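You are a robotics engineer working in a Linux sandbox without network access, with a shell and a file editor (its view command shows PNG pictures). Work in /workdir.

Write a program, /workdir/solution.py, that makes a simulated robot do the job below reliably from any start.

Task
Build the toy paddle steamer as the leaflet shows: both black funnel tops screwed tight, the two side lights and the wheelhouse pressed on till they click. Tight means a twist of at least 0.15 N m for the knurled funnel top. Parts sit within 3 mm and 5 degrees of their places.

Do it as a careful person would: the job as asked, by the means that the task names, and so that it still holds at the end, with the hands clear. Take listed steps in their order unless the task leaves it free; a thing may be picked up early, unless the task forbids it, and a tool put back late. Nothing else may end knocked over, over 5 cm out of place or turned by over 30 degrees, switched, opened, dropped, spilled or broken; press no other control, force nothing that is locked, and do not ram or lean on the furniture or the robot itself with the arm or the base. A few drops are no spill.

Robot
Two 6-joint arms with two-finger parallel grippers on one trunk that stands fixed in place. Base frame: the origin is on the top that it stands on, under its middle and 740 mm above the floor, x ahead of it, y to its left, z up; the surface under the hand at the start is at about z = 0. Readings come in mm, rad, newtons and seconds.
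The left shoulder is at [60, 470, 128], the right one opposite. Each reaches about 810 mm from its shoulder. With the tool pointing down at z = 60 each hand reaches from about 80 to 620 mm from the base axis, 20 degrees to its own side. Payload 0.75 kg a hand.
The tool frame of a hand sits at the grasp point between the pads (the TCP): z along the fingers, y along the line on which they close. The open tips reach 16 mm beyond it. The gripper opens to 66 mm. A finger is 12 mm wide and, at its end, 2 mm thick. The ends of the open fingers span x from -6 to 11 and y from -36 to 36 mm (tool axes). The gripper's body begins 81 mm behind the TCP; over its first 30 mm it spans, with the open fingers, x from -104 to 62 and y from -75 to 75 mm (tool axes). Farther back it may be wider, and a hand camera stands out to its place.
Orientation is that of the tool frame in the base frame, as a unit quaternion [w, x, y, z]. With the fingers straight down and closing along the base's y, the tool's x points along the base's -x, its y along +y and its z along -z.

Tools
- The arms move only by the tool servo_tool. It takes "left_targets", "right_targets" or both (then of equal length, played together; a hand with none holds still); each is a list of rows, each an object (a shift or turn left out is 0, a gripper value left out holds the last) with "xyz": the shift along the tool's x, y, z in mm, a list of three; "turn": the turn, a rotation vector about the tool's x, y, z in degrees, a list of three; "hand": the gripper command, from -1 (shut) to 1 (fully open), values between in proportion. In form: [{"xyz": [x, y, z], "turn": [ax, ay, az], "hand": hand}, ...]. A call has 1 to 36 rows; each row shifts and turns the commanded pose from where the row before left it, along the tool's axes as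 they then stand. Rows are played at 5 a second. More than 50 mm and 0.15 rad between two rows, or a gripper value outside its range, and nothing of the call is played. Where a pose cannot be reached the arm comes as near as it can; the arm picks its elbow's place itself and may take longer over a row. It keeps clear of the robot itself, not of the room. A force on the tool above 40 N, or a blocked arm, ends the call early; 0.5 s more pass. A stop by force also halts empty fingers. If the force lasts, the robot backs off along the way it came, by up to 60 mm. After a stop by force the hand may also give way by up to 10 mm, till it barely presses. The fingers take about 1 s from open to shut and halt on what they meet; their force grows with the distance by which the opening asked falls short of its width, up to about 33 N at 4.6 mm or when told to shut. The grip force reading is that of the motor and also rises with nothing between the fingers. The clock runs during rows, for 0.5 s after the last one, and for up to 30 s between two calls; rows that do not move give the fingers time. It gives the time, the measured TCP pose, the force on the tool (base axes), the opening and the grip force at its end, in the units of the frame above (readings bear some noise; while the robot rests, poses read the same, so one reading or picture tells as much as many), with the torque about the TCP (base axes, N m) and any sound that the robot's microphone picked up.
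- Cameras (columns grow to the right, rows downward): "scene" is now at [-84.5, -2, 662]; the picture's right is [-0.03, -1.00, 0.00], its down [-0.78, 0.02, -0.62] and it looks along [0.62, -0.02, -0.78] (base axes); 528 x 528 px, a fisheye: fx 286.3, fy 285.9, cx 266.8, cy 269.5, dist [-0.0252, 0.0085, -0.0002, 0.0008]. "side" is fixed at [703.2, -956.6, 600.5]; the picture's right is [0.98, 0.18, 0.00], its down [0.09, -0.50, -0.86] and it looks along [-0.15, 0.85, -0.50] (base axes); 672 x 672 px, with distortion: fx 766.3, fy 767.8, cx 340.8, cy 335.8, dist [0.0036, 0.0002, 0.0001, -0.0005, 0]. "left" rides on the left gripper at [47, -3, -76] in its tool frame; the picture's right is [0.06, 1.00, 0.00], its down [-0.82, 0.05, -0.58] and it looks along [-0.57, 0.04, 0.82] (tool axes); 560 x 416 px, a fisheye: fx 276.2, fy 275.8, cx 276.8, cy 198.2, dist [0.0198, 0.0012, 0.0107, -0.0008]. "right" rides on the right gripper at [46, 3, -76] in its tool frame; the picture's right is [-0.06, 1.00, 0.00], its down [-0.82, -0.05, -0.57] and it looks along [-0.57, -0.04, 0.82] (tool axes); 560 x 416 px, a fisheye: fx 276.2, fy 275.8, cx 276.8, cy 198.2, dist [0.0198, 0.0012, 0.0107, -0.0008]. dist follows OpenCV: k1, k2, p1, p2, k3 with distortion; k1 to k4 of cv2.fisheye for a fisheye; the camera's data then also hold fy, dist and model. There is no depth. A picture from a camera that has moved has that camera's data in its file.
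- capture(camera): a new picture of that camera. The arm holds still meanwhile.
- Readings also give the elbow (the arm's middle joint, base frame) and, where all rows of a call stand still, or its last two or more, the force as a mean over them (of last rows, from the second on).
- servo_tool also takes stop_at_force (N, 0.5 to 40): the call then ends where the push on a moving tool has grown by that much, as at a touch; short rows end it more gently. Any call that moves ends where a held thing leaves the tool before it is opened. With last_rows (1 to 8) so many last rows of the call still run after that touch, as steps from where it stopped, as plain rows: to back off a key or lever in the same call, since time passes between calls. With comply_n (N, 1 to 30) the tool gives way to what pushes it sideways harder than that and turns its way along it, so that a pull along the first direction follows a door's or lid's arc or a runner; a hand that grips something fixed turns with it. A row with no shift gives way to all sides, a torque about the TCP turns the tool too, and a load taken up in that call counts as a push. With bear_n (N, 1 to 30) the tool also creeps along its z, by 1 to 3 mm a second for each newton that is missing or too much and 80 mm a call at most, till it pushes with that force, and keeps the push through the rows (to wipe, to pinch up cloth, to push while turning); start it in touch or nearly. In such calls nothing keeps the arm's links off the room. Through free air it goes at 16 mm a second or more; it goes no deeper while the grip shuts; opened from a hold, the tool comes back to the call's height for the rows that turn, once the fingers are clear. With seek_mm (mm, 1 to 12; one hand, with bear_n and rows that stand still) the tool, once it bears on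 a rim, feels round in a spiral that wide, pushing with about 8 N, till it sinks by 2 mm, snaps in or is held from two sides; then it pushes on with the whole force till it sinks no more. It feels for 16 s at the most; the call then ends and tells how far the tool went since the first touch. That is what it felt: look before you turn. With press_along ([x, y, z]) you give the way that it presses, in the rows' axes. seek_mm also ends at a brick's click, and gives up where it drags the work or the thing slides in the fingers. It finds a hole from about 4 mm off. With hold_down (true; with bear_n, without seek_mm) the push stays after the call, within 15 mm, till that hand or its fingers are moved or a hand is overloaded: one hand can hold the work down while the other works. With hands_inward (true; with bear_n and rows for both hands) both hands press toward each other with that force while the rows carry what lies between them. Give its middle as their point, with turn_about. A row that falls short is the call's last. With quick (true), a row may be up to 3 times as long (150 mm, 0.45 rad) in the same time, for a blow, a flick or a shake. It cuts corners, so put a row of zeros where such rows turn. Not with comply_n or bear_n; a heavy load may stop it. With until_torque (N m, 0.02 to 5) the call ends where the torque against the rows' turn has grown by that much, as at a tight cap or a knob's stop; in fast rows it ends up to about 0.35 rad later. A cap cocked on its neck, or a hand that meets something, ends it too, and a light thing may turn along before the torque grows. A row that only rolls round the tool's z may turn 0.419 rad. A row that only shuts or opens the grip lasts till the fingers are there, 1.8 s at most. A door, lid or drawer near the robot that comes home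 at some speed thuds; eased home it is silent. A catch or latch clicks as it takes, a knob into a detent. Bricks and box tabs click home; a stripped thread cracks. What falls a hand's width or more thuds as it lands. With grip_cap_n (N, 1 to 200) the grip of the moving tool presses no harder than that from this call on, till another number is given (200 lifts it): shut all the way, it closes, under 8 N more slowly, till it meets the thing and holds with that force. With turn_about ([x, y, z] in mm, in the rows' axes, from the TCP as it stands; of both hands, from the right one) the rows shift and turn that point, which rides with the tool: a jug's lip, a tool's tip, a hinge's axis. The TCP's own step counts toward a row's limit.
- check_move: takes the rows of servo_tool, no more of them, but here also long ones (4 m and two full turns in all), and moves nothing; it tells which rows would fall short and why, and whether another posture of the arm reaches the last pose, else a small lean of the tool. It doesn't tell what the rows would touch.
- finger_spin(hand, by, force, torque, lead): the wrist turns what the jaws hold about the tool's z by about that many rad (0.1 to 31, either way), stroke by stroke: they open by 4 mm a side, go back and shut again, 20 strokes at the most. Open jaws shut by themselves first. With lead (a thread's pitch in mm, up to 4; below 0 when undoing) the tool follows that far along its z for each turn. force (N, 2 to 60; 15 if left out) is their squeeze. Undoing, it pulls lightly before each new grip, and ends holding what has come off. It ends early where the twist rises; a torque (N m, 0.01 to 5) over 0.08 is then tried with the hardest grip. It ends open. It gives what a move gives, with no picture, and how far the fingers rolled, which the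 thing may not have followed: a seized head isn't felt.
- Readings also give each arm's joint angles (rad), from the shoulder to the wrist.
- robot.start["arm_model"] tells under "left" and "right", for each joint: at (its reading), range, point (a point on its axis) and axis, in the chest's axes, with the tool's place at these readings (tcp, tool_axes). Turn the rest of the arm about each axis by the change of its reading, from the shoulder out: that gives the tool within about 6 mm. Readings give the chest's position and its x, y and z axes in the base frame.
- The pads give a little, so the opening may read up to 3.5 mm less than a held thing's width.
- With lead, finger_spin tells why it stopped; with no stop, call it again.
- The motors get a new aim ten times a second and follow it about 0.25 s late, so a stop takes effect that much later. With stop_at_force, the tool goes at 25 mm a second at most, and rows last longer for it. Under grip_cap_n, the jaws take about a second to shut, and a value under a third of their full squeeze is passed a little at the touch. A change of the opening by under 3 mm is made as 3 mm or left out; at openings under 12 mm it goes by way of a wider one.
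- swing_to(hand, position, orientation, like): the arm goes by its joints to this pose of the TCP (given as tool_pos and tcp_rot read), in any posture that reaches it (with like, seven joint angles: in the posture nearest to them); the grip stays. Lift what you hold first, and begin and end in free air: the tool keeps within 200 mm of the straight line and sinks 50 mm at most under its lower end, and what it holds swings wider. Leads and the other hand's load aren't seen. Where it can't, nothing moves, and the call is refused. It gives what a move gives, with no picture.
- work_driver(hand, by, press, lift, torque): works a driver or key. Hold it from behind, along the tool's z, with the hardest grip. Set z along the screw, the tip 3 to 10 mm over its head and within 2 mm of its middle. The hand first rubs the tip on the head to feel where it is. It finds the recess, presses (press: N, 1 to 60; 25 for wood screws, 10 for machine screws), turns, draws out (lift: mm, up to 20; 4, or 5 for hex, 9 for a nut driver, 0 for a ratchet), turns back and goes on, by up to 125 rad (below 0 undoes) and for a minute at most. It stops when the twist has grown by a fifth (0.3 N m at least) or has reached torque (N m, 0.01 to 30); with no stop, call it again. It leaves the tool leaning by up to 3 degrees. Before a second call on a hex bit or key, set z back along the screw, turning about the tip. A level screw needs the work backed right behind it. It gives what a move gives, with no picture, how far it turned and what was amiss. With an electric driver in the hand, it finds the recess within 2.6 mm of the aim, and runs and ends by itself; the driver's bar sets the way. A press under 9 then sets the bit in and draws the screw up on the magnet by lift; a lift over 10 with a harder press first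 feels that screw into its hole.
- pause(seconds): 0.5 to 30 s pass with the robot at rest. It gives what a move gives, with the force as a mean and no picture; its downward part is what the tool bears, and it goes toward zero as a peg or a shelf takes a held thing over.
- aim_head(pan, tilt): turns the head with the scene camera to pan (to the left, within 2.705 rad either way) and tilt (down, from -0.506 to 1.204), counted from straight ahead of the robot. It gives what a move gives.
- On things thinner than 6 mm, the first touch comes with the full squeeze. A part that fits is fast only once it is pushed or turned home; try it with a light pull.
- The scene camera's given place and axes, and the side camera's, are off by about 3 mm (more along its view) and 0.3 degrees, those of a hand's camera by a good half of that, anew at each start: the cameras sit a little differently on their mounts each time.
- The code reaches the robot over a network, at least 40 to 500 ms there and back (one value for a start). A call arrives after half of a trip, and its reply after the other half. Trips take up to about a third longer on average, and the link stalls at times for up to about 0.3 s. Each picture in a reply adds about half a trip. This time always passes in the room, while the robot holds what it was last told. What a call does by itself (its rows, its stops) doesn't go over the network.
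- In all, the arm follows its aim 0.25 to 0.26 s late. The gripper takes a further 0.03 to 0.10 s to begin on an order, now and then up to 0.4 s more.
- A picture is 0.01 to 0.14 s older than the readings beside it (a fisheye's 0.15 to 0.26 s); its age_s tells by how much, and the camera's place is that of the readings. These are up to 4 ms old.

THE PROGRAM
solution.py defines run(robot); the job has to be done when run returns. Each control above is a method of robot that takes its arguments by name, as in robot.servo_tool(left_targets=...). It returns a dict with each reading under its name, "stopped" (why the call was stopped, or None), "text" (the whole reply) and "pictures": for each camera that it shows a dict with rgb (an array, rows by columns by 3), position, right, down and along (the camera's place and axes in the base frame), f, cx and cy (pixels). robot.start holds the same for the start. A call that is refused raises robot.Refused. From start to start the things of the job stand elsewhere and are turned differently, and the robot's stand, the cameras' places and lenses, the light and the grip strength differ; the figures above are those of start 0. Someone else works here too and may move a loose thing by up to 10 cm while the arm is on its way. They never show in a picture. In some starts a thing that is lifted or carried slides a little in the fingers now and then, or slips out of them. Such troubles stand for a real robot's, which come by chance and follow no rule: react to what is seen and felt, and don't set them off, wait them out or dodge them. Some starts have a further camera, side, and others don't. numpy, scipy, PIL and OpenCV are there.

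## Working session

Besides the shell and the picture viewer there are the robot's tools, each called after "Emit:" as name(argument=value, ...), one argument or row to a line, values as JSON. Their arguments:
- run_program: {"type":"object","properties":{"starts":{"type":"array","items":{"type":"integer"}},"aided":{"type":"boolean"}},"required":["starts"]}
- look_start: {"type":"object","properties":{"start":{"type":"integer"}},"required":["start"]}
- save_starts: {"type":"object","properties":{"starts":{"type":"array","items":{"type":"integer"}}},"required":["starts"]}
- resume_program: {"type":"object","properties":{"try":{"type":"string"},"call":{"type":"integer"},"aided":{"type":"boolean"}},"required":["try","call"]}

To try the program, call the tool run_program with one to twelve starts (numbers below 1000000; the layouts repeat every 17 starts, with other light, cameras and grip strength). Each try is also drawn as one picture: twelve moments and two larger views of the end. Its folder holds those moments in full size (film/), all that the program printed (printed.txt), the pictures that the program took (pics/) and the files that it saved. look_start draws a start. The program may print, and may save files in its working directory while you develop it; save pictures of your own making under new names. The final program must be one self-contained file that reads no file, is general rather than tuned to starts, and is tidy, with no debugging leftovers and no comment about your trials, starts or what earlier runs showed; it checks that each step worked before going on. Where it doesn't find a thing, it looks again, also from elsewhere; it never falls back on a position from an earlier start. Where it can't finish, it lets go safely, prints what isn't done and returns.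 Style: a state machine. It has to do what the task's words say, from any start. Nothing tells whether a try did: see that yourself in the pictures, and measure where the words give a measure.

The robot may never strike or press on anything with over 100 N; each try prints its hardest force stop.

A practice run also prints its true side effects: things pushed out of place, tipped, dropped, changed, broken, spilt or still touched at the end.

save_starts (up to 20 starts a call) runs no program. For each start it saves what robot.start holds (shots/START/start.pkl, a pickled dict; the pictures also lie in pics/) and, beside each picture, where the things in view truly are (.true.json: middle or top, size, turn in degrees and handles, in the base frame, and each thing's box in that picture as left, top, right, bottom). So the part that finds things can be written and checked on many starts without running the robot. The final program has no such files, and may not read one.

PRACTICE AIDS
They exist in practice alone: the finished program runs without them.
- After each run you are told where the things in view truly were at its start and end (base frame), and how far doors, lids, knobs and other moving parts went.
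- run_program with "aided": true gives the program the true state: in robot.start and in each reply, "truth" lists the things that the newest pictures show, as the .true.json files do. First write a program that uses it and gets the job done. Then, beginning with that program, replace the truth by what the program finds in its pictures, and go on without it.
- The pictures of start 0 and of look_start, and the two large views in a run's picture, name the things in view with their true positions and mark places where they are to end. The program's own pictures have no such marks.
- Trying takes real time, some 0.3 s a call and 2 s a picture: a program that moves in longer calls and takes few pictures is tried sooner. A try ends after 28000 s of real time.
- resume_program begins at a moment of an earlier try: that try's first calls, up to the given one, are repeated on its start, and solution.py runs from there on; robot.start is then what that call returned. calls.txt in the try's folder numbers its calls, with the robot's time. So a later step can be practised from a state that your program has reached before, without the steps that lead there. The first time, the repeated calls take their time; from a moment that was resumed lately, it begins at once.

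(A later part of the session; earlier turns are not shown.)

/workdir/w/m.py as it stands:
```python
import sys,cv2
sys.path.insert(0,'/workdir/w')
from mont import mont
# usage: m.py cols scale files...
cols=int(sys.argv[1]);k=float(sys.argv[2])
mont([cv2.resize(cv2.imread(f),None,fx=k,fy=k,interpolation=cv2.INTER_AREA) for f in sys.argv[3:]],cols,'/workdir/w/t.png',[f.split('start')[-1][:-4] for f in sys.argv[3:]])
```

```bash
cd /workdir/w; cat lg.sh; bash lg.sh 046_start341 395 761 170
```

```text
#!/bin/bash
# lg.sh RUN from to [all]
f=/workdir/runs/$1/dev.txt
if [ "$4" = all ]; then awk -F'[][ ]' -v a=$2 -v b=$3 '$2>=a && $2<=b' $f | cut -c1-${5:-170}
else awk -F'[][ ]' -v a=$2 -v b=$3 '$2>=a && $2<=b' $f | grep -v "   slide\|   travel\|   fingers\|   roll\|   push\|settled" | cut -c1-${4:-170}; fi
[402 725]   look v074 right hull:0.65 cabin:0.80 mast:0.45 aftfunn:0.82 afttop:0.79 wheelho:0.83 smalltr:0.47
[402 725]   hold h 1.2 -> 0.5 moved [ 0.1  0.   0.3 -0.1 -0.1  0. ]
[402 725]   lower from 92.8 to 0.0 True h 0.5 xy [0.4 0.9]
[402 725] RELEASE cabin try 1.0 h 0.5 [371.5 -53.8  90.1]
[405 730] VERIFY cabin try 1.0 h 0.0 [371.5 -53.8  90.1]
[407 731]   look v075 right hull:0.75 deck:0.66 cabin:0.90 mast:0.50 forefun:0.70 redligh:0.64 greenli:0.72 aftfunn:0.73 afttop:0.89 wheelho:0.79 smalltr:0.62
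[407 731]   seated True [ 0.3 -0.2  0.8] 0.4
[407 731] TICK_OFF cabin try 1.0 h 0.8 [371.6 -53.4  90.2]
[407 731] CHOOSE roof try 0.0 h -64.3 [371.6 -53.4  90.2]
[407 731] INSPECT roof try 1.0 h -64.3 [371.6 -53.4  90.2]
[410 741]   look v076 right roof:0.78 bigtray:0.60
[410 741]   plan roof right cost 1.0 lean 0 griptilt 0 w 56.0 at [ 533. -398.   30.] stops 0 0.6s
[410 741] TAKE roof try 1.0 h -64.3 [371.6 -53.3  90.2]
[413 746]   look v077 right roof:0.75 hull:0.53 deck:0.31! cabin:0.72 forefun:0.69 bigtray:0.54 smalltr:0.42
[419 754]   look v078 right roof:0.80 hull:0.53 deck:0.40! bigtray:0.62
[419 754]   hold h -43.2 -> -42.5 moved [ 0.2  0.   0.5 -0.2 -0.4 -0. ]
[419 754] INSERT roof try 1.0 h -42.5 [371.8 -53.2  90.3]
[420 759]    !! servo_tool stopped in row 17 (right hand): the held thing left the tool; the commanded pose is now the measured one []
[421 760]     fix_aim
[421 760] SETBACK stopped in row 17 (right hand): the held thing left the tool; the commanded pose is now the measured one
[421 760] RECOVER roof try 1.0 h 95.9 [371.8 -53.2  90.3]
[424 764] CHOOSE roof try 1.0 h 95.9 [371.8 -53.2  90.3]
[427 766]   look v079 right hull:0.71 deck:0.71 cabin:0.69 mast:0.45 forefun:0.63 aftfunn:0.81 afttop:0.94 redligh:0.66 greenli:0.65 wheelho:0.66 smalltr:0.77
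[430 770]   look v080 right hull:0.53 deck:0.41 cabin:0.68 mast:0.47 aftfunn:0.83 afttop:0.85 greenli:0.60 smalltr:0.78
[430 770]   rummage roof True [ 508. -109.   81.] [ 1.  -0.2  0.2] 0.50 1.6s
[430 770] INSPECT roof try 2.0 h -13.1 [371.8 -53.   90.3]
[434 784]   look v081 left roof:0.04! hull:0.69 paddlew:0.66 bigtray:0.81 -['roof']
[434 784] CHOOSE roof try 2.0 h -71.4 [371.8 -53.   90.3]
[438 791]   look v082 right hull:0.74 deck:0.60 cabin:0.60 forefun:0.70 aftfunn:0.91 redligh:0.56 greenli:0.72 afttop:0.72 bigtray:0.60 smalltr:0.71 roof:0.79 +['roof']
[438 791] INSPECT roof try 3.0 h -72.3 [371.8 -53.   90.3]
[441 798]   look v083 right hull:0.87 roof:0.83 captain:0.82 foretop:0.88 bigtray:0.70 smalltr:0.61
[441 798]   seated False [ -67.6 -136.2  -71.7] 4.6
[441 798]   plan roof right cost 0.9 lean 5 griptilt 0 w 56.0 at [ 509. -103.   24.] stops 0 0.5s
[441 798] TAKE roof try 3.0 h -71.8 [371.8 -52.9  90.3]
[444 804]   look v084 right hull:0.59 roof:0.85 deck:0.22! cabin:0.07! forefun:0.78 mast:0.58 aftfunn:0.75 afttop:0.81 captain:0.64 sailor:0.68 wheelho:0.73 foretop:0.87 
[454 814]   look v085 right roof:0.80 hull:0.56 deck:0.08! forefun:0.89 aftfunn:0.66 mast:0.57 afttop:0.78 captain:0.70 sailor:0.69 wheelho:0.76 foretop:0.88 smalltr:0.65
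[454 814]   hold h -46.9 -> -45.6 moved [-1.   0.  -0.7  0.1 -0.5 -0.1]
[454 814] INSERT roof try 3.0 h -45.6 [371.8 -53.   90.3]
[455 818]   brought to [372. -53.  76.] [ 0. -0.  1.] tilt 0
[456 819]   peek [  0.    0.    0.   -0.   -0.  -51.3]
[459 823]   look v086 right hull:0.71 roof:0.70 deck:0.81 cabin:0.73 paddlew:0.75 afttop:0.96 captain:0.75 sailor:0.67 foretop:0.88 smalltr:0.74 bigtray:0.62
[462 826]   look v087 right roof:0.76 mast:0.57 aftfunn:0.85 afttop:0.93 wheelho:0.80 smalltr:0.82
[462 826]   hold h 69.2 -> 70.0 moved [-0.1 -0.  -0.2  0.1  0.2 -0. ]
[476 843]     rub 0 moved [-0.3 -0.3 -0. ] F [-5.4 -9.1  4.9]
[477 847]     rub 5 moved [-0.2  0.5 -0.3] F [ 2.6  3.9 10.9]
[478 850]     rub -5 moved [ 0.2 -0.7 -0.1] F [ 5.6  7.7 11.8]
[479 853]     rub -5 moved [ 0.  -0.5 -0.3] F [-6.1 -9.5  6.9]
[480 856]     rub 5 moved [-0.2  0.9  0. ] F [ 0.1 -0.7  8.8]
[482 858]   look v088 right roof:0.82 hull:0.78 forefun:0.68 mast:0.55 aftfunn:0.72 afttop:0.78 wheelho:0.80 smalltr:0.51
[482 858]   hold h 4.2 -> 3.9 moved [-0.   0.   0.2  0.1 -4.6  0.1]
[482 858]   coax from 4.9 False h 3.9 xy [-0.3  0.1]
[482 858]   lower from 58.3 to 0.0 False h 3.9 xy [-0.3  0.1]
[485 860]   look v089 right roof:0.83 hull:0.79 forefun:0.72 mast:0.51 aftfunn:0.75 afttop:0.81 wheelho:0.80 smalltr:0.50
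[485 860]   hold h 6.5 -> 6.3 moved [-0.1  0.   0.1 -0.  -0.1  0. ]
[488 863]   look v090 right roof:0.76 hull:0.74 deck:0.78 forefun:0.67 aftfunn:0.80 mast:0.55 afttop:0.83 wheelho:0.80 smalltr:0.49
[488 863]   hold h 9.4 -> 9.6 moved [-0.   0.   0.1  0.1 -0.1 -0. ]
[498 875]     rub 0 moved [-0.1  0.1 -0.3] F [-2.6 -3.3 12.5]
[499 878]     rub 5 moved [ 0.2  0.3 -0.1] F [ 4.5  6.2 15.2]
[500 881]     rub -5 moved [ 0.  -0.4  0.2] F [-2.3 -4.3 12.5]
[501 884]     rub -5 moved [ 0.3  0.  -0.1] F [ 1.4 -0.1 13.9]
[502 888]     rub 5 moved [-0.3  0.2 -0.4] F [-3.8 -6.6 10.2]
[504 889]   look v091 right roof:0.84 hull:0.79 forefun:0.68 aftfunn:0.70 mast:0.44 afttop:0.79 wheelho:0.82 smalltr:0.47
[504 889]   hold h 4.0 -> 3.8 moved [-0.2  0.  -0.   0.1 -4.3  0. ]
[504 889]   coax from 4.7 False h 3.8 xy [-0.6 -0.3]
[504 889]   lower from 3.9 to 0.0 False h 3.8 xy [-0.6 -0.3]
[507 891]   look v092 right roof:0.84 hull:0.78 forefun:0.70 aftfunn:0.75 mast:0.50 afttop:0.76 wheelho:0.80 smalltr:0.49
[507 891]   hold h 4.3 -> 3.8 moved [-0.1 -0.   0.1 -0.  -0.2 -0. ]
[510 894]   look v093 right roof:0.72 hull:0.77 deck:0.69 forefun:0.64 aftfunn:0.82 afttop:0.86 wheelho:0.78 smalltr:0.53
[510 894]   hold h 7.5 -> 7.7 moved [-0.1 -0.  -0.  -0.  -1.6 -0. ]
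[518 904]     rub 0 moved [ 0.3  0.5 -0.1] F [ 0.9  3.2 13.6]
[519 907]     rub 5 moved [-0.1  0.1 -0.3] F [ 4.9  8.6 17. ]
[520 910]     rub -5 moved [ 0.7 -0.2 -0.3] F [ 5.9  7.1 16.5]
[521 914]     rub -5 moved [-0.2 -0.4 -0. ] F [ 7.3  9.5 16.3]
[522 917]     rub 5 moved [-0.7 -0.  -0.1] F [ 6.9 10.  14.6]
[524 918]   look v094 right roof:0.76 hull:0.77 deck:0.78 forefun:0.65 aftfunn:0.86 afttop:0.85 wheelho:0.87 smalltr:0.45
[524 918] SETBACK the part has swung round since the move was planned
[524 918] RECOVER roof try 3.0 h 4.8 [371.7 -53.   90.2]
[527 921]   look v095 right roof:0.79 hull:0.78 forefun:0.69 aftfunn:0.82 afttop:0.89 wheelho:0.80 smalltr:0.60
[527 921] INSERT roof try 4.0 h 21.1 [371.7 -53.   90.2]
[527 921] SETBACK the part cannot be placed with this grip
[527 921] RECOVER roof try 4.0 h 21.1 [371.7 -53.   90.2]
[530 924]   look v096 right roof:0.77 hull:0.78 forefun:0.72 aftfunn:0.81 afttop:0.93 wheelho:0.79 smalltr:0.57
[530 924] INSERT roof try 5.0 h 22.4 [371.7 -52.9  90.1]
[530 924] SETBACK the part cannot be placed with this grip
[530 924] RECOVER roof try 5.0 h 22.4 [371.7 -52.9  90.1]
[533 926]   look v097 right roof:0.80 hull:0.77 forefun:0.76 aftfunn:0.80 afttop:0.94 wheelho:0.79 smalltr:0.58
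[533 926] SET_DOWN roof try 6.0 h 25.3 [371.7 -52.9  90.1]
[535 940]   brought to [ 330. -280.    0.] [0. 0. 1.] tilt 0
[537 941]   look v098 right roof:0.77 bigtray:0.60
[537 941]   hold h -48.4 -> -49.3 moved [ 0.  -0.1  0.5 -0.  -0.2 -0.2]
[546 951]   look v099 right roof:0.85 bigtray:0.66
[546 951] CHOOSE roof try 6.0 h -72.3 [370.8 -52.9  90. ]
[546 951] INSPECT roof try 7.0 h -72.3 [370.8 -52.9  90. ]
[549 962]   look v100 right roof:0.81 hull:0.61 deck:0.43 paddlew:0.71 cabin:0.53 mast:0.51 aftfunn:0.65 bigtray:0.66 smalltr:0.75
[549 962]   seated False [-214.    20.4  -71.4] 4.8
[549 962]   plan roof right cost 4.5 lean 15 griptilt 10 w 56.0 at [ 332. -303.   24.] stops 0 3.1s
[549 962] TAKE roof try 7.0 h -72.0 [359.4 -66.9  88.2]
[552 969]   look v101 right roof:0.84 hull:0.62 paddlew:0.64 deck:0.44 cabin:0.04! bigtray:0.80
[560 978]   look v102 right roof:0.78 hull:0.50 paddlew:0.65 deck:0.02! bigtray:0.80
[560 978]   hold h -50.9 -> -50.1 moved [ 0.1 -0.1 -0.3 -0.5 -0.5  0.4]
[560 978] INSERT roof try 7.0 h -50.1 [359.  -67.3  88.1]
[561 986]   brought to [359. -67.  81.] [ 0. -0.  1.] tilt 0
[562 986]   peek [-60.   2.   0.   0.  -0.  -0.]
[565 989]   look v103 right roof:0.72 hull:0.70 deck:0.81 cabin:0.83 paddlew:0.67 greenli:0.41! bigtray:0.56
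[568 993]   look v104 right roof:0.75 bigtray:0.82
[568 993]   hold h 73.7 -> 74.8 moved [-0.3 -0.  -0.2 -0.   0.5 -0. ]
[571 995]   look v105 right roof:0.75 bigtray:0.74
[571 995]   hold h 65.7 -> 64.9 moved [ 0.1 -0.   0.1  0.  -0.1  0. ]
[583 1008]   look v106 right roof:0.72 hull:0.73 paddlew:0.71 greenli:0.81 redligh:0.75 bigtray:0.75
[583 1008]   hold h 6.6 -> 4.9 moved [ 0.2 -0.1  1.8 -0.1  4.1  0.1]
[583 1008]   lower from 58.3 to 4.0 True h 4.9 xy [0.5 0.8]
[583 1008] RELEASE roof try 7.0 h 4.9 [359.  -66.8  88.2]
[586 1012] VERIFY roof try 7.0 h 0.0 [359.  -66.8  88.2]
[588 1013]   look v107 right hull:0.74 roof:0.74 deck:0.02! paddlew:0.62 greenli:0.74 redligh:0.79 bigtray:0.80
[588 1013]   seated False [ 0.1 -0.3  2.7] 4.5
[592 1022]   look v108 left hull:0.65 deck:0.38 roof:0.73 cabin:0.46 paddlew:0.71 afttop:0.88 captain:0.91 foretop:0.84 redligh:0.66 bigtray:0.76 smalltr:0.50
[592 1022]   seated False [-0.  -0.2  2.7] 4.6
[596 1030]   look v109 right hull:0.75 deck:0.62 roof:0.55 cabin:0.36! paddlew:0.72 afttop:0.95 bigtray:0.69 smalltr:0.72
[596 1030]   seated False [-0.1 -0.1  3. ] 4.8
[599 1034]   look v110 right hull:0.66 deck:0.39 roof:0.77 cabin:0.33! paddlew:0.68 forefun:0.59 redligh:0.57 afttop:0.90 smalltr:0.77 bigtray:0.70
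[599 1034] CHOOSE roof try 7.0 h 3.8 [359.1 -66.3  88.3]
[599 1034] INSPECT roof try 8.0 h 3.8 [359.1 -66.3  88.3]
[603 1046]   look v111 left hull:0.75 roof:0.56 deck:0.18! paddlew:0.49 bigtray:0.80
[603 1046]   seated False [-0.2 -0.1  4.2] 4.8
[603 1046]   plan roof right cost 4.4 lean 5 griptilt 0 w 56.0 at [360. -50. 100.] stops 0 0.7s
[603 1046] TAKE roof try 8.0 h 4.2 [359.  -66.2  88.3]
[607 1055]   look v112 right hull:0.81 roof:0.76 deck:0.56 mast:0.47 forefun:0.62 aftfunn:0.83 redligh:0.77 greenli:0.78 afttop:0.89 wheelho:0.80 sailor:0.63 smalltr:0.64
[613 1064]   look v113 right roof:0.76 mast:0.58 aftfunn:0.80 wheelho:0.76 smalltr:0.81
[613 1064]   hold h 60.6 -> 61.3 moved [-0.4  0.   0.3  0.7 -0.1  0. ]
[613 1064] INSERT roof try 8.0 h 61.3 [359.  -66.2  88.3]
[614 1065]   brought to [359. -66.  76.] [-0. -0.  1.] tilt 0
[615 1066]   peek [-60.    1.8  -0.1  -0.    0.   -0. ]
[618 1069]   look v114 right roof:0.70 hull:0.65 deck:0.65 cabin:0.81 mast:0.64 forefun:0.66 aftfunn:0.83 greenli:0.80 afttop:0.93 wheelho:0.71 smalltr:0.60
[621 1072]   look v115 right roof:0.74 mast:0.58 aftfunn:0.77 wheelho:0.75 smalltr:0.68
[621 1072]   hold h 72.1 -> 72.1 moved [-0.  -0.   0.  -0.1  0.  -0. ]
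[624 1074]   look v116 right roof:0.75 mast:0.60 forefun:0.62 aftfunn:0.83 afttop:0.90 wheelho:0.78 smalltr:0.74
[624 1074]   hold h 64.9 -> 64.9 moved [-0. -0.  0.  0. -0.  0.]
[630 1083]     rub 0 moved [-0.2 -0.2 -0.1] F [ 5.   7.3 13.5]
[631 1086]     rub 5 moved [-1.5  0.6 -0. ] F [-1.6 -2.6  7.5]
[632 1090]     rub -5 moved [ 0.5 -2.3 -7.6] F [-0.3 -1.8  0.8]
[634 1091]   look v117 right roof:0.78 hull:0.67 mast:0.51 forefun:0.69 aftfunn:0.84 afttop:0.85 wheelho:0.79 smalltr:0.56
[634 1091]   hold h 39.9 -> 40.0 moved [ 0.1  0.  -0.4 -0.   1.7  0. ]
[634 1091]   coax from 47.7 True h 40.0 xy [-0.7  0.4]
[639 1099]     rub 0 moved [-0.4 -0.4 -0.2] F [ 3.2  3.2 11.7]
[640 1102]     rub 5 moved [-0.1  0.6 -0.1] F [-0.9 -0.5  5.5]
[641 1106]     rub -5 moved [ 0.7 -0.8  0.2] F [0.9 0.7 6.4]
[642 1109]     rub -5 moved [ 0.  -0.1  0.1] F [ 2.7  3.4 10.4]
[643 1112]     rub 5 moved [-0.9  0.6 -0.2] F [-1.2 -3.5  3.7]
[645 1113]   look v118 right roof:0.82 hull:0.78 forefun:0.65 mast:0.45 aftfunn:0.82 afttop:0.82 wheelho:0.80 smalltr:0.52
[645 1113]   hold h 4.6 -> 4.1 moved [-0.3  0.   0.1 -0.  -4.   0.1]
[645 1113]   coax from 4.7 False h 4.1 xy [-0.1  0.4]
[645 1113]   lower from 58.3 to 0.0 False h 4.1 xy [-0.1  0.4]
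[648 1116]   look v119 right roof:0.84 hull:0.71 mast:0.46 forefun:0.67 aftfunn:0.79 afttop:0.83 wheelho:0.79 smalltr:0.48
[648 1116]   hold h 9.5 -> 9.8 moved [-0.   0.   0.4  0.  -0.3  0.1]
[651 1118]   look v120 right roof:0.79 hull:0.77 forefun:0.62 aftfunn:0.73 mast:0.52 afttop:0.81 wheelho:0.83 smalltr:0.50
[651 1118]   hold h 12.6 -> 12.5 moved [0.  0.  0.1 0.  0.  0. ]
[658 1128]     rub 0 moved [-0.2 -0.1  0. ] F [-3.9 -8.8  6.7]
[659 1131]     rub 5 moved [-0.1  0.2 -0.1] F [-4.9 -7.1  6.8]
[660 1134]     rub -5 moved [ 0.  -1.3  0. ] F [-0.4 -5.   5.1]
[661 1138]     rub -5 moved [ 0.1 -0.1  0.1] F [ 1.  -0.3  7.8]
[662 1141]     rub 5 moved [-0.8  0.3 -0.2] F [ 4.1  6.  11. ]
[664 1142]   look v121 right roof:0.85 hull:0.78 forefun:0.66 aftfunn:0.78 mast:0.54 afttop:0.84 wheelho:0.80 smalltr:0.53
[664 1142]   hold h 4.6 -> 4.2 moved [-0.   0.   0.4  0.  -5.  -0. ]
[664 1142]   coax from 4.7 False h 4.2 xy [-0.5 -0.5]
[664 1142]   lower from 4.1 to 0.0 False h 4.2 xy [-0.5 -0.5]
[667 1144]   look v122 right roof:0.79 hull:0.74 forefun:0.67 aftfunn:0.78 mast:0.43 afttop:0.87 wheelho:0.79 smalltr:0.48
[667 1144]   hold h 9.3 -> 9.6 moved [-0.1  0.   0.2  0.1 -0.2  0. ]
[670 1147]   look v123 right roof:0.80 hull:0.70 deck:0.74 forefun:0.63 aftfunn:0.74 afttop:0.84 wheelho:0.81 smalltr:0.43
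[670 1147]   hold h 10.4 -> 10.4 moved [-0.1 -0.   0.  -0.1  0.2 -0. ]
[675 1155]     rub 0 moved [-0.1 -0.1 -0. ] F [-3.6 -7.7  7.9]
[676 1158]     rub 5 moved [0.1 0.2 0. ] F [ 4.5  6.  13.5]
[677 1161]     rub -5 moved [ 0.8 -0.2 -0.2] F [ 2.7  4.4 11.3]
[678 1164]     rub -5 moved [ 0.  -0.4  0.2] F [-5.3 -8.   5.5]
[679 1168]     rub 5 moved [-1.1  0.7 -0. ] F [ 0.1 -2.4  7.7]
[681 1169]   look v124 right roof:0.75 hull:0.71 forefun:0.65 aftfunn:0.74 afttop:0.89 sailor:0.71 wheelho:0.82 smalltr:0.42
[681 1169] SETBACK the part has swung round since the move was planned
[681 1169] RECOVER roof try 8.0 h 4.7 [357.  -70.8  87.8]
[684 1174]   look v125 right roof:0.69 forefun:0.80 mast:0.63 aftfunn:0.81 afttop:0.94 wheelho:0.77 smalltr:0.71
[688 1180] SET_DOWN roof try 9.0 h 148.8 [357.2 -70.6  87.8]
[689 1185]   brought to [ 330. -320.    0.] [0. 0. 1.] tilt 0
[691 1186]   look v126 right roof:0.75 bigtray:0.63
[691 1186]   hold h -46.4 -> -47.2 moved [-0.2 -0.   0.2 -0.1  0.1 -0.1]
[699 1195]   look v127 right roof:0.85 bigtray:0.71
[699 1195] CHOOSE roof try 9.0 h -72.1 [357.  -70.7  87.8]
[699 1195] INSPECT roof try 10.0 h -72.1 [357.  -70.7  87.8]
[702 1206]   look v128 right roof:0.86 hull:0.54 paddlew:0.65 deck:0.45 cabin:0.54 mast:0.30! aftfunn:0.70 bigtray:0.75 smalltr:0.78
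[702 1206]   seated False [-249.7   15.2  -72.6] 5.1
[702 1206]   plan roof right cost 5.2 lean 5 griptilt 0 w 56.0 at [ 331. -345.   24.] stops 0 2.8s
[702 1206] TAKE roof try 10.0 h -72.8 [356.8 -70.7  87.7]
[705 1213]   look v129 right roof:0.86 hull:0.54 paddlew:0.63 deck:0.41 cabin:0.28! bigtray:0.63
[712 1221]   look v130 right roof:0.82 hull:0.53 paddlew:0.45 deck:0.45 bigtray:0.71
[712 1221]   hold h -50.2 -> -49.9 moved [-0.3  0.1 -0.1  0.2 -0.3 -0.2]
[712 1221] INSERT roof try 10.0 h -49.9 [356.7 -70.6  87.7]
[713 1228]   brought to [357. -71.  78.] [-0. -0.  1.] tilt 0
[714 1229]   peek [40.  -1.6  0.   0.   0.  -0. ]
[717 1232]   look v131 right roof:0.76 hull:0.64 cabin:0.83 paddlew:0.74 redligh:0.80 bigtray:0.65
[720 1235]   look v132 right roof:0.76 bigtray:0.78
[720 1235]   hold h 66.2 -> 66.2 moved [-0.  -0.  -0.  -0.   0.1 -0.1]
[723 1237]   look v133 right roof:0.77 bigtray:0.68
[723 1237]   hold h 65.5 -> 66.2 moved [-0.1 -0.   0.   0.   0.  -0. ]
[728 1245]     rub 0 moved [ -2.2  -0.2 -12.4] F [-0.1  0.1  0. ]
[730 1246]   look v134 right roof:0.80 hull:0.73 bigtray:0.67
[730 1246]   hold h 34.9 -> 35.2 moved [ 0.2 -0.  -0.6 -0.1 -1.6  0. ]
[730 1246]   coax from 47.3 True h 35.2 xy [-0.7 -0.9]
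[735 1255]     rub 0 moved [-0.1 -0.  -0.2] F [ 0.9  3.1 11.1]
[736 1258]     rub 5 moved [-0.1 -0.  -0.1] F [-4.1 -7.5  5.9]
[737 1261]     rub -5 moved [1.2 0.4 0.1] F [ 3.4  4.7 12.9]
[738 1264]     rub -5 moved [ 0.  -0.1 -0.1] F [-1.5 -4.6  8.1]
[739 1268]     rub 5 moved [-1.1 -0.5 -0.4] F [ 2.5  2.7 10.2]
[741 1269]   look v135 right hull:0.73 roof:0.76 paddlew:0.69 greenli:0.76 redligh:0.61 bigtray:0.72
[741 1269]   hold h 5.0 -> 3.9 moved [0.2 0.  1.2 0.1 3.8 0. ]
[741 1269]   coax from 5.6 True h 3.9 xy [-0.2 -0.7]
[743 1270]   look v136 right hull:0.73 roof:0.75 paddlew:0.69 greenli:0.76 redligh:0.64 bigtray:0.73
[743 1270]   hold h 3.9 -> 3.5 moved [ 0.2 -0.   0.4  0.  -0.   0. ]
[743 1270]   lower from 58.3 to 2.0 True h 3.5 xy [-0.1 -0.5]
[743 1270] RELEASE roof try 10.0 h 3.5 [356.6 -70.3  87.7]
[746 1275] VERIFY roof try 10.0 h 0.0 [356.6 -70.3  87.7]
[748 1276]   look v137 right hull:0.72 roof:0.78 paddlew:0.59 greenli:0.79 redligh:0.81 bigtray:0.58
[748 1276]   seated False [ 0.5 -0.3  3.3] 4.3
[752 1284]   look v138 left hull:0.76 roof:0.63 cabin:0.24! deck:0.55 paddlew:0.49 greenli:0.74 redligh:0.67 bigtray:0.73
[752 1284]   seated False [0.2 0.1 4.4] 4.4
[756 1293]   look v139 right hull:0.63 deck:0.37! roof:0.84 cabin:0.36! paddlew:0.68 mast:0.66 forefun:0.66 aftfunn:0.87 afttop:0.95 wheelho:0.79 redligh:0.54 sailor:0.72
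[756 1293]   seated False [0.2 0.  3.9] 4.7
[760 1302]   look v140 left hull:0.60 roof:0.78 cabin:0.41 deck:0.33! paddlew:0.48 greenli:0.82 bigtray:0.76
[760 1302] CHOOSE roof try 10.0 h 3.6 [356.3 -70.3  87.3]
[760 1302] FINISH roof try 10.0 h 3.6 [356.3 -70.3  87.3]
[761 1307] END [('boiler', array([ 0.2,  0.4, -0.4]), 0.1), ('paddle wheel', array([ 0.2, -0.3, -0.4]), 0.2), ('green light', array([-0.1,  0. ,  0.3]), 0.2), ('red light
```

View /workdir/runs/046_start341/film.png

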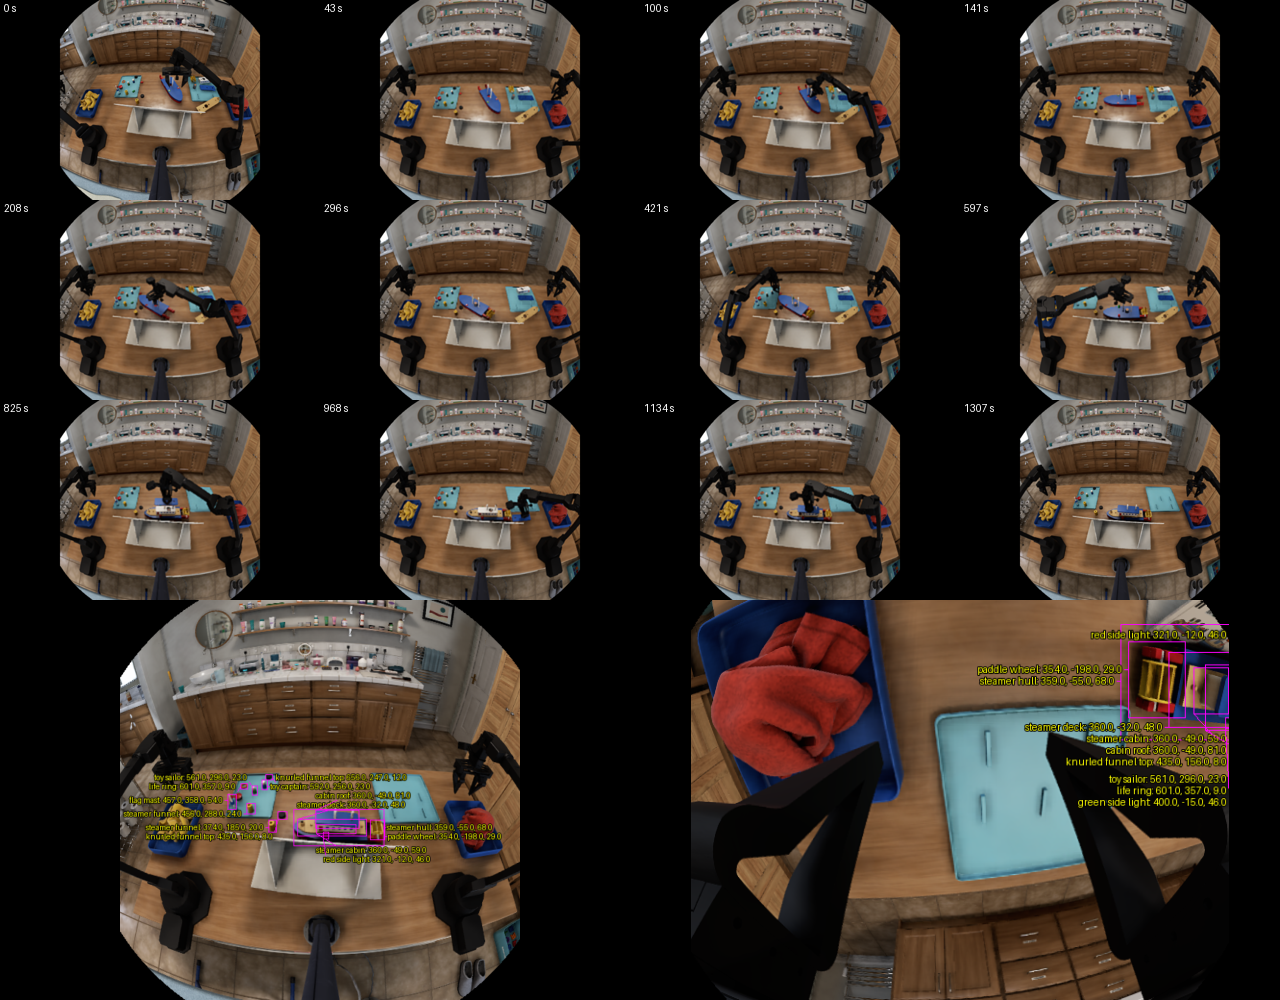

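```bash
cd /workdir/w; R=/workdir/runs/046_start341; python m.py 2 0.6 $R/v076.jpg $R/v083.jpg $R/v084.jpg $R/v138.jpg; cat ../src/h_tumble.py; cat ../src/j_plan.py
```

```text
# ---------------------------------------------------------------------------
# Rummaging: finding a dropped part that leans or lies anyhow, from several views
# ---------------------------------------------------------------------------

FLIPS = np.array([np.eye(4), turn(0, np.pi), turn(1, np.pi), turn(2, np.pi)])


def skin(shape, random):
    """Points just under a shape's surface, counted from its centre, the side from which each shows, and its paint."""
    aloft, rows = 2000 * UP, []
    for side in unit(random.standard_normal((200, 3))):
        rays = unit(random.uniform(shape.low, shape.high, (8, 3)) - shape.centre - 1000 * side)
        hits = Hits([(shape, pose(aloft - shape.centre))], aloft + 1000 * side, rays)
        for k in np.flatnonzero((hits.body == 0) & (hits.paint > UNSEEN))[:1]:
            rows.append(np.r_[1000 * side + (hits.depth[k] + 1) * rays[k], side, hits.paint[k]])
    rows = np.array(rows)
    return rows[:, :3], rows[:, 3:6], rows[:, 6].astype(int)


class Clue:
    """What speaks for each paint in a view: much where something else should show, less where it is expected anyway."""

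    def __init__(self, view, thing):
        picture = self.picture = view.picture
        self.camera = view.camera.pose()
        pixels = np.stack(np.meshgrid(np.arange(0, picture.width, 2), np.arange(0, picture.height, 2)), -1)
        hits = Hits(view.around(thing), self.camera[:3, 3], picture.rays(pixels.reshape(-1, 2)) @ self.camera[:3, :3].T)
        self.depth, paint = hits.depth.reshape(pixels.shape[:2]), hits.paint.reshape(pixels.shape[:2])
        expected = np.where(paint > UNSEEN, picture.matches(paint, pixels), 0.8)
        lit = np.clip(picture.rgb[::2, ::2].max(2) / 0.12 - 0.6, thing.kind is TOP, 1)
        self.worth = ((picture.match[:, ::2, ::2] * (2 - expected) - 1)
                      * lit * picture.inside(pixels) * (paint != UNSEEN))

    def places(self, paints, random):
        """Points at which a thing with these paints may be."""
        odd = (self.worth[paints].max(0) > 0.5) & (self.depth < 500)
        cells = np.argwhere(cv2.erode(np.uint8(odd), np.ones((2, 2), np.uint8)))
        v, u = random.choice(cells, 2000 * (len(cells) > 0)).T
        rays = self.picture.rays(2 * np.c_[u, v]) @ self.camera[:3, :3].T
        return self.camera[:3, 3] + rays * (self.depth[v, u] - random.uniform(5, 100, len(u)))[:, None]

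    def weigh(self, poses, points, sides, paints):
        """How much speaks for a skin's being at each of these poses."""
        poses = inverse(self.camera) @ poses
        seen_at = apply(poses, points)
        facing = np.clip(-2 * (unit(seen_at) * (sides @ np.swapaxes(poses[:, :3, :3], 1, 2))).sum(2), 0.1, 1)
        cells = np.clip(np.rint(self.picture.project(seen_at) / 2), 0, np.array(self.depth.shape[::-1]) - 1)
        u, v = np.moveaxis(cells.astype(int), -1, 0)
        shown = np.linalg.norm(seen_at, axis=-1) < self.depth[v, u] + 3
        return (facing * shown * self.worth[paints, v, u]).sum(1) / facing.sum(1)


def rummage(view, thing, clues):
    """Narrows a cloud of poses down to the one that the clues speak for, and adopts it if it also fits the last view.

    A dropped thing is outside all others, but touches one.
    """
    random, shape = np.random.default_rng(0), thing.kind.shape
    points, sides, paints = skin(shape, random)
    places = np.vstack([clue.places(list(thing.kind.patches), random) for clue in clues])
    if not len(places):
        return
    poses = pose(places, Rotation.random(len(places), random).as_matrix())
    for reach in 0.8 ** np.arange(12):
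        worth = np.mean([clue.weigh(poses, points, sides, paints) for clue in clues], 0)
        kept = np.argsort(-worth)[:300]
        room = np.minimum(gaps(view.world.placed(), apply(poses[kept], points), 0), apply(poses[kept], points)[..., 2])
        worth = worth[kept] + np.minimum(room, 0).mean(1) / 2 - np.maximum(room.min(1) - 5, 0) / 50
        best = poses[kept[np.argsort(-worth)[:40]]]
        steps = random.standard_normal((30, 6)) * reach * sigmas(2 + 0.12 * shape.radius, 0.4)
        poses = np.concatenate([best] + [nudged(T, random.permuted(steps, axis=0)) for T in best])
    fits = [view.try_pose(thing, T, 3) for T in best[0] @ FLIPS @ pose(-shape.centre)]
    fit = max(fits, key=lambda fit: fit.score * (thing.kind.round or fit.pose()[2, 2] > -0.3))
    if worth.max() > 0.4 and fit.good and fit.score > 0.5 and view.fits_in(thing, fit.pose()):
        view.adopt(thing, fit.pose())
        thing.trust = fit.score


# ---------------------------------------------------------------------------
# Planning: postures, paths, grips and places to set things down
# ---------------------------------------------------------------------------

HAND_RADII = BALLS[:, 3] + np.interp(-BALLS[:, 2], (-5, 80), (0, 4))
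BODY_RADII = np.r_[HAND_RADII, LINK_RADII]
PARKED = solve(pose((300, 0, 110)) @ DOWN)
LIFT, DRAW_IN = np.array([0, -1, 0, 0, 1, 0]), np.array([0, -1, 1, 0, 0, 0])
ASCENTS, DETOURS = (0, 35, 70, 110, 160), np.array([(0, 0), (0.15, 0), (0, 0.35), (0.2, 0.5), (0.4, 0.8)])
SPARE_TO_TAKE, SPARE_TO_LEAVE = 10.0, 8.0
WORST_COST, RESTAGING_COST, SHUNNING_COST, BRUSHING_COST = 9.0, 3.5, 6.0, 100.0
RUN_UP, RAKES = 8.0, (25.0, 45.0, 70.0)


def opened(width, spare):
    return np.minimum(width + spare, FULL_OPENING)


def awkwardness(arm, q, care=0):
    """How little the arm likes these postures; infinite where it cannot take them.

    Work that needs care is best done upright, with no load on the soft roll joint of the forearm.
    """
    lean = np.arccos(np.clip(-chain(q + arm.joints.offset)[6][..., 2, 2], -1, 1))
    cost = ((np.maximum(0.8 - q[..., 2], 0) / 0.25) ** 2 + (0.6 + care) * q[..., 3] ** 2 + (q[..., 5] / 3) ** 2
            + (np.maximum(0.7 - q[..., 4], 0) / 0.3) ** 2 + (np.maximum(q[..., 4] - 1.9, 0) / 0.15) ** 2
            + (np.maximum(np.abs(q[..., 5]) - 2.6, 0) / 0.2) ** 2 + (1.8 + care / 2) * lean ** 2
            + (np.maximum(220 - wrist_reach(q), 0) / 35) ** 2)
    return np.where(arm.leeway(q) > 0, cost, np.inf)


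def crowding(gap):
    """The cost of the gaps that the balls of a hand leave; no move is planned that would brush against something."""
    graze = np.maximum(0.8 - gap.min(-1), 0)
    cost = np.minimum(0.25 * np.exp(-np.maximum(gap, 0) / 2.5).sum(-1), 4) + 3 * graze + BRUSHING_COST * (graze > 2)
    return np.where(graze < 4.5, cost, np.inf)


def densely(corners, spacing=7.0):
    """Postures along straight lines between the corners, about so many mm apart."""
    legs = [np.linspace(a, b, 2 + int(norm((b - a) * (600, 600, 400, 250, 250, 120)) / spacing))[1:]
            for a, b in zip(corners, corners[1:])]
    return np.vstack([corners[0]] + legs)


def ascent(arm, q, height):
    """Postures that raise the tool straight up, and lean it outward where the arm would not reach."""
    T = arm.frames(q)[2]
    axis = unit(np.cross(T[:3, 3] - arm.shoulder[:3, 3], UP))
    heights, leans = np.meshgrid(np.linspace(0, height, 1 + int(np.ceil(height / 15))), np.arange(0, 1, 0.02),
                                 indexing="ij")
    options = arm.angles(nudged(T, np.concatenate([heights[..., None] * UP, leans[..., None] * axis], -1)))
    able = options[..., 2] > min(0.7, q[2]) - 0.01
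    postures = options[np.arange(len(options)), able.argmax(1)]
    return np.vstack([q, postures[(arm.leeway(postures) > 0) & able.any(1)]])


class Carry:
    """How to take a thing.

    If it cannot go straight to its seat, stops lists where it could be set down, each with the cost from there on.
    """

    def __init__(self, arm, thing, costs, onward, stops=()):
        total = costs + onward
        same, number = np.unravel_index(total.argmin(), total.shape)
        self.arm, self.thing, self.stops, self.cost = arm, thing, stops, total.min()
        self.spin, self.width = thing.kind.same[same], thing.kind.widths[number]
        self.grip = self.spin @ thing.kind.grips[number]


class Planner:
    """Chooses the cheapest moves.

    It shuns tool poses at which a grip has failed; when restless, it also blurs the costs to find other moves.
    """

    def __init__(self, world):
        self.world = world
        self.shunned, self.restless, self.random = [], 0, np.random.default_rng(0)

    def balls(self, arm, q, opening):
        return np.concatenate([apply(arm.frames(q)[2], hand_centres(opening)), arm.link_centres(q)], -2)

    def gaps(self, centres, radii, placed, most=12.0):
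        return np.minimum(gaps(placed, centres, radii, most), centres[..., 2] - radii)

    def rate(self, arm, stages, widths, spare, placed, care=0):
        """The cost of each of many moves through the stages; they grip at the first, and look from the last."""
        q = arm.angles(np.array(stages))
        cost = awkwardness(arm, q, care).max(0)
        able = cost < WORST_COST
        q, widths = q[:, able], np.broadcast_to(widths, cost.shape)[able]
        closing = [self.balls(arm, q[:1], opened(widths, share * spare)) for share in (0, 0.5)]
        centres = np.concatenate([self.balls(arm, q, opened(widths, spare))] + closing)
        cost[able] += crowding(self.gaps(centres, BODY_RADII, placed).min(0))
        for T in self.shunned:
            unlike = np.abs(inverse(T) @ stages[0] - np.eye(4))
            cost += (SHUNNING_COST * (unlike[..., 2, 2] < 0.04) * (unlike[..., 0, 1] < 0.2)
                     * (unlike[..., :3, 3].max(-1) < 10))
        sight = apply(stages[-1][able], np.linspace(arm.mount[:3, 3], TIP, 10)[:-1])
        cost[able] += 0.2 * (12 - np.maximum(gaps(placed, sight, 0, 12.0).min(-1), 0))
        return np.where(able, cost + self.restless * self.random.random(cost.shape) ** 0.3, np.inf)

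    def rate_visits(self, arm, thing, tools, widths, spare, rise, care):
        """The cost of backing off from each tool pose, and of rising from it."""
        stages = [tools, backed(tools, 20), backed(tools, thing.kind.hover),
                  raised(tools, rise / 2), raised(tools, rise)]
        return self.rate(arm, stages, widths, spare, self.world.placed(thing), care)

    def grip_costs(self, arm, thing, T, spare, rise, care=0, tilt=np.eye(4)):
        """The costs of a thing's grips when it is at a pose, for each of its poses that look the same."""
        kind = thing.kind
        own = gaps([(kind.shape, np.eye(4))], apply(kind.grips, hand_centres(opened(kind.widths, spare))), HAND_RADII)
        tools = (T @ kind.same @ tilt)[:, None] @ kind.grips
        costs = self.rate_visits(arm, thing, tools, kind.widths, spare, rise, care)
        return costs + np.where(own.min(1) > 1, kind.dislikes / 2, np.inf)

    def rise(self, thing):
        """How far a thing has to be lifted to be clear of whatever it lies in."""
        heights = np.arange(0, 150, 5.0)
        points = apply(raised(thing.pose(), heights), thing.kind.probes)
        near = gaps(self.world.placed(thing), points, 0).min(1) < 9
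        return max(25.0, heights[near].max(initial=0) + 5)

    def seat_costs(self, arm, step):
        """The least cost of seating a step's part, for each of its grips."""
        thing, seat = self.world.things[step.part], self.world.seat(step)
        costs = np.min([self.grip_costs(arm, thing, raised(seat, drop), SPARE_TO_LEAVE,
                                        step.slide + 12 - drop, step.care).min(0)
                        + drop / 8 for drop in {0, step.drop / 2, step.drop}], 0)
        return np.where((thing.kind.grips[:, 2, 2] < -0.999) | (step.fastening != SCREWED), costs, np.inf)

    def stops(self, thing):
        """Poses in which a thing could be set down for a new grip, near either arm and between them.

        They keep well within the table, which is at least as wide as the arms' feet are apart.
        """
        x, y = grid(np.arange(330, 620, 20), np.arange(-520, 521, 20))
        reach = np.array([np.hypot(x - arm.shoulder[0, 3], y - arm.shoulder[1, 3]) for arm in self.world.arms])
        way = np.hypot(x - thing.pose()[0, 3], y - thing.pose()[1, 3])
        found = []
        for rest in thing.kind.rests:
            for yaw in [0] if thing.kind.round and rest[2, 2] > 0.5 else rad(np.arange(0, 360, 45)):
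                poses = pose(np.c_[x, y, 0 * x]) @ turn(2, yaw) @ rest
                probes = thing.kind.probes[::1 + len(thing.kind.probes) // 25]
                room = gaps(self.world.placed(thing), apply(poses, probes), 0, 60.0).min(1)
                for unhandy in (*np.abs(reach - 400), reach.max(0)):
                    cost = np.where(room > 20, 0.3 * unhandy + 0.05 * way - room, np.inf)
                    found += [poses[cost.argmin()]] * bool(cost.min() < np.inf)
        return found

    def carry(self, step):
        """The first leg of the cheapest way to bring a step's part to its seat; None if there is none."""
        arms, thing = self.world.arms, self.world.things[step.part]
        here = [self.grip_costs(arm, thing, thing.pose(), SPARE_TO_TAKE, self.rise(thing)) for arm in arms]
        seat = np.array([self.seat_costs(arm, step) for arm in arms])
        options = [Carry(arm, thing, here[n], seat[n]) for n, arm in enumerate(arms)]
        awkward = min(option.cost for option in options) > RESTAGING_COST + 1 and seat.min() < BRUSHING_COST
        stops = self.stops(thing) if awkward and thing.kind is not MAST and thing.parent is None else []
        if stops:
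            leaving = np.array([[np.min([self.grip_costs(arm, thing, stop, SPARE_TO_LEAVE, 25, 0, tilt).min(0) + cost
                                         for tilt, cost in thing.kind.landings(stop)], 0)
                                 for arm in arms] for stop in stops])
            taking = np.array([[self.grip_costs(arm, thing, stop, SPARE_TO_TAKE, 25).min(0)
                                for arm in arms] for stop in stops])
            onward = (taking + seat).min((1, 2))
            onward = np.minimum(onward, ((taking[:, None] + leaving).min((2, 3)) + onward).min(1) + RESTAGING_COST)
            options += [Carry(arm, thing, here[n], (leaving[:, n] + onward[:, None]).min(0) + RESTAGING_COST,
                              list(zip(stops, np.minimum(onward, BRUSHING_COST)))) for n, arm in enumerate(arms)]
        best = min(options, key=lambda option: option.cost)
        return best if best.cost < BRUSHING_COST else None

    def raking(self, thing):
        """An arm, the pose from which its shut fingers sweep a thing to where it can be gripped, and the sweep."""
        arms, placed = self.world.arms, self.world.placed(thing)
        points, middle = (apply(thing.pose(), own) for own in (thing.kind.probes, thing.kind.shape.centre))
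        swing, lean, bite = grid(rad([-30, 0, 30]), rad(np.arange(0, 56, 9)), (4, 8, 12))
        best = BRUSHING_COST, None, None, None
        for bearing, length in zip(*grid(rad(np.arange(0, 360, 20)), RAKES)):
            way = turn(2, bearing)[:3, 0]
            room = gaps(placed, apply(pose(np.outer(np.linspace(5, length, 8), way) + 2 * UP), points), 0).min(1)
            if room.min() < -1:
                continue
            swept = pose(length * way) @ thing.pose()
            grip = min(self.grip_costs(arm, thing, swept, SPARE_TO_TAKE, 25).min() for arm in arms)
            behind = ((middle - points) @ way).max() + RUN_UP
            tips = middle - behind * way + np.outer(points[:, 2].max() - middle[2] - bite, UP)
            for arm in arms:
                out = middle - arm.shoulder[:3, 3]
                starts = pose(tips) @ turn(2, heading(out) + swing) @ turn(1, -lean) @ DOWN @ pose(-TIP - (4, 0, 0))
                sweep = [pose(far * way - 1.5 * UP) @ starts
                         for far in np.r_[0:18:3, np.linspace(18, RUN_UP + length, 4)]]
                cost = (self.rate(arm, [starts, raised(starts, 35)], 0, 0, self.world.placed())
                        + self.rate(arm, sweep, 0, 0, placed))
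                cost += min(grip, 20) + 2 * way @ unit(out) - room[-1] / 6 + length / 25 - bite / 3
                if cost.min() < best[0]:
                    best = cost.min(), arm, starts[cost.argmin()], (RUN_UP + length) * way
        return best[1:]

    def placings(self, arm, goals, rise, care):
        """Of goals for the held thing, each a pose, a tilt from it and a cost, the few that suit the hand best."""
        thing = arm.held
        options = [(T @ same, tilt, cost) for T, tilt, cost in goals for same in thing.kind.same]
        poses, tilts, costs = map(np.array, zip(*options))
        costs = costs + self.rate_visits(arm, thing, poses @ tilts @ inverse(thing.local), arm.width,
                                         SPARE_TO_LEAVE, rise, care)
        return [(poses[k], tilts[k]) for k in np.argsort(costs)[:6] if costs[k] < np.inf]

    def viewpoint(self, point, distance, tried=(), arms=None):
        """An arm and a tool pose for a clear look at a point, unlike the camera places already tried."""
        best = np.inf, None, None
        placed = self.world.placed()
        for arm in arms or self.world.arms:
            swing, lean, far = grid(rad(np.arange(-60, 61, 20)), rad(np.arange(0, 56, 9)),
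                                    distance * np.array([1, 1.3]))
            azimuth = heading(point - arm.shoulder[:3, 3]) + swing
            tools = backed(pose(point) @ turn(2, azimuth) @ turn(1, -lean) @ DOWN, far)
            q = arm.angles(tools)
            eyes = (tools @ arm.camera.local)[:, :3, 3]
            cost = awkwardness(arm, q) + far / distance + np.where(eyes[:, 0] > 150, 0, np.inf)
            cost += np.where(self.gaps(self.balls(arm, q, FULL_OPENING), BODY_RADII, placed, 25.0).min(1) > 20,
                             0, np.inf)
            for eye in tried:
                cost += 4 * np.exp(-(np.linalg.norm(eyes - eye, axis=1) / 70) ** 2)
            for k in np.flatnonzero(cost < np.inf):
                sight = point - eyes[k]
                cost[k] += 3 * (Hits(placed, eyes[k], unit(sight)[None]).depth[0] < norm(sight) - 40)
            if cost.min() < best[0]:
                best = cost.min(), arm, tools[cost.argmin()]
        return best[1:]

    def peek(self, arm, over):
        """A tool pose near one over the boat, from which the held part hides less of the boat."""
        world, thing = self.world, arm.held
        shift, spin = grid(np.arange(-80, 81, 20.0), np.arange(-0.9, 1, 0.3))
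        twists = np.c_[np.outer(shift, world.hull.pose()[:3, 1]), np.outer(spin, UP)]
        stages = [nudged(over, share * twists) for share in (0.5, 1)]
        placed = world.placed(thing)
        cost = 0.3 * self.rate(arm, stages, arm.width, 0, placed) + np.abs(shift) / 150 + np.abs(spin) / 3
        room = gaps(placed, apply(np.array(stages) @ thing.local, thing.kind.probes), 0).min((0, 2))
        points = apply(inverse(stages[-1] @ arm.mount) @ world.hull.pose(), HULL.probes)
        rays = unit(points).reshape(-1, 3)
        near = [(shape, inverse(arm.camera.pose()) @ T) for shape, T in [thing.placed()] + arm.placed()[-2:]]
        shown = (Hits(near, np.zeros(3), rays).body < 0) & (rays[:, 2] > 0.7) & (np.abs(rays[:, 1]) < 0.62)
        worth = (shown.reshape(len(shift), -1) / (points ** 2).sum(2)).sum(1)
        return stages[-1][np.where(room > 6, cost - np.log(worth + 1e-6), np.inf).argmin()]

    def path(self, arm, goal, opening):
        """Postures, one for each row, that take an arm and its load to a goal; slow where it is tight."""
        world = self.world
        load = [arm.held] if arm.held else []
        placed = world.placed(*load) + world.other(arm).placed()
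        floor = 40 if world.things["mast"].found else 100
        radii = np.r_[BODY_RADII, np.full(sum(len(thing.kind.probes) for thing in load), 2.0)]
        lowest = np.where(radii > 30, 0, radii + floor)
        best = -np.inf, None
        for up, down, detour in sorted(zip(*grid(ASCENTS, ASCENTS, range(len(DETOURS)))),
                                       key=lambda k: np.dot(k, (1, 1, 60))):
            up, down = (densely(ascent(arm, q, height)) for q, height in ((arm.q, up), (goal, down)))
            aside = np.clip(np.array([up[-1], down[-1]]) + DETOURS[detour] @ [LIFT, DRAW_IN], LOWEST - 0.05, HIGHEST)
            q = np.vstack([up, densely([up[-1], *aside, down[-1]]), down[::-1]])
            if wrist_reach(q).min() < min(100, *wrist_reach(q[[0, -1]])):
                continue
            tools = arm.frames(q)[2]
            centres = np.concatenate([self.balls(arm, q, opening)]
                                     + [apply(tools @ thing.local, thing.kind.probes) for thing in load], 1)
            clear = gaps(placed, centres, radii, 60.0).min(1)
            gap = np.minimum(clear, (centres[..., 2] - lowest).min(1))
            steps = np.linalg.norm(np.diff(centres, axis=0), axis=2).max(1)
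            way = np.r_[0, np.cumsum(steps)]
            needed = np.minimum(18, np.minimum(gap[0] + 0.15 * way, gap[-1] + 0.15 * (way[-1] - way)) - 2.5)
            upright = np.r_[:len(up), -len(down):0]
            needed[upright] = np.minimum(needed[upright], 4)
            margin = (gap - needed).min()
            if margin > best[0] and clear.min() > min(3, clear[0], clear[-1]) - 2.5:
                best = margin, q, tools, steps / (9 + 0.6 * np.maximum(gap[1:], 0))
            if best[0] >= 0:
                break
        if best[0] < -12:
            return None
        _, q, tools, rows = best
        turns = np.linalg.norm(rotvec(tools[1:, :3, :3] @ np.swapaxes(tools[:-1, :3, :3], 1, 2)), axis=1)
        clock = np.r_[0, np.cumsum(np.maximum(rows, turns / 0.125) + 1e-6)]
        ticks = np.linspace(0, clock[-1], 2 + int(clock[-1]))[1:]
        return np.array([np.interp(ticks, clock, angles) for angles in q.T]).T
```

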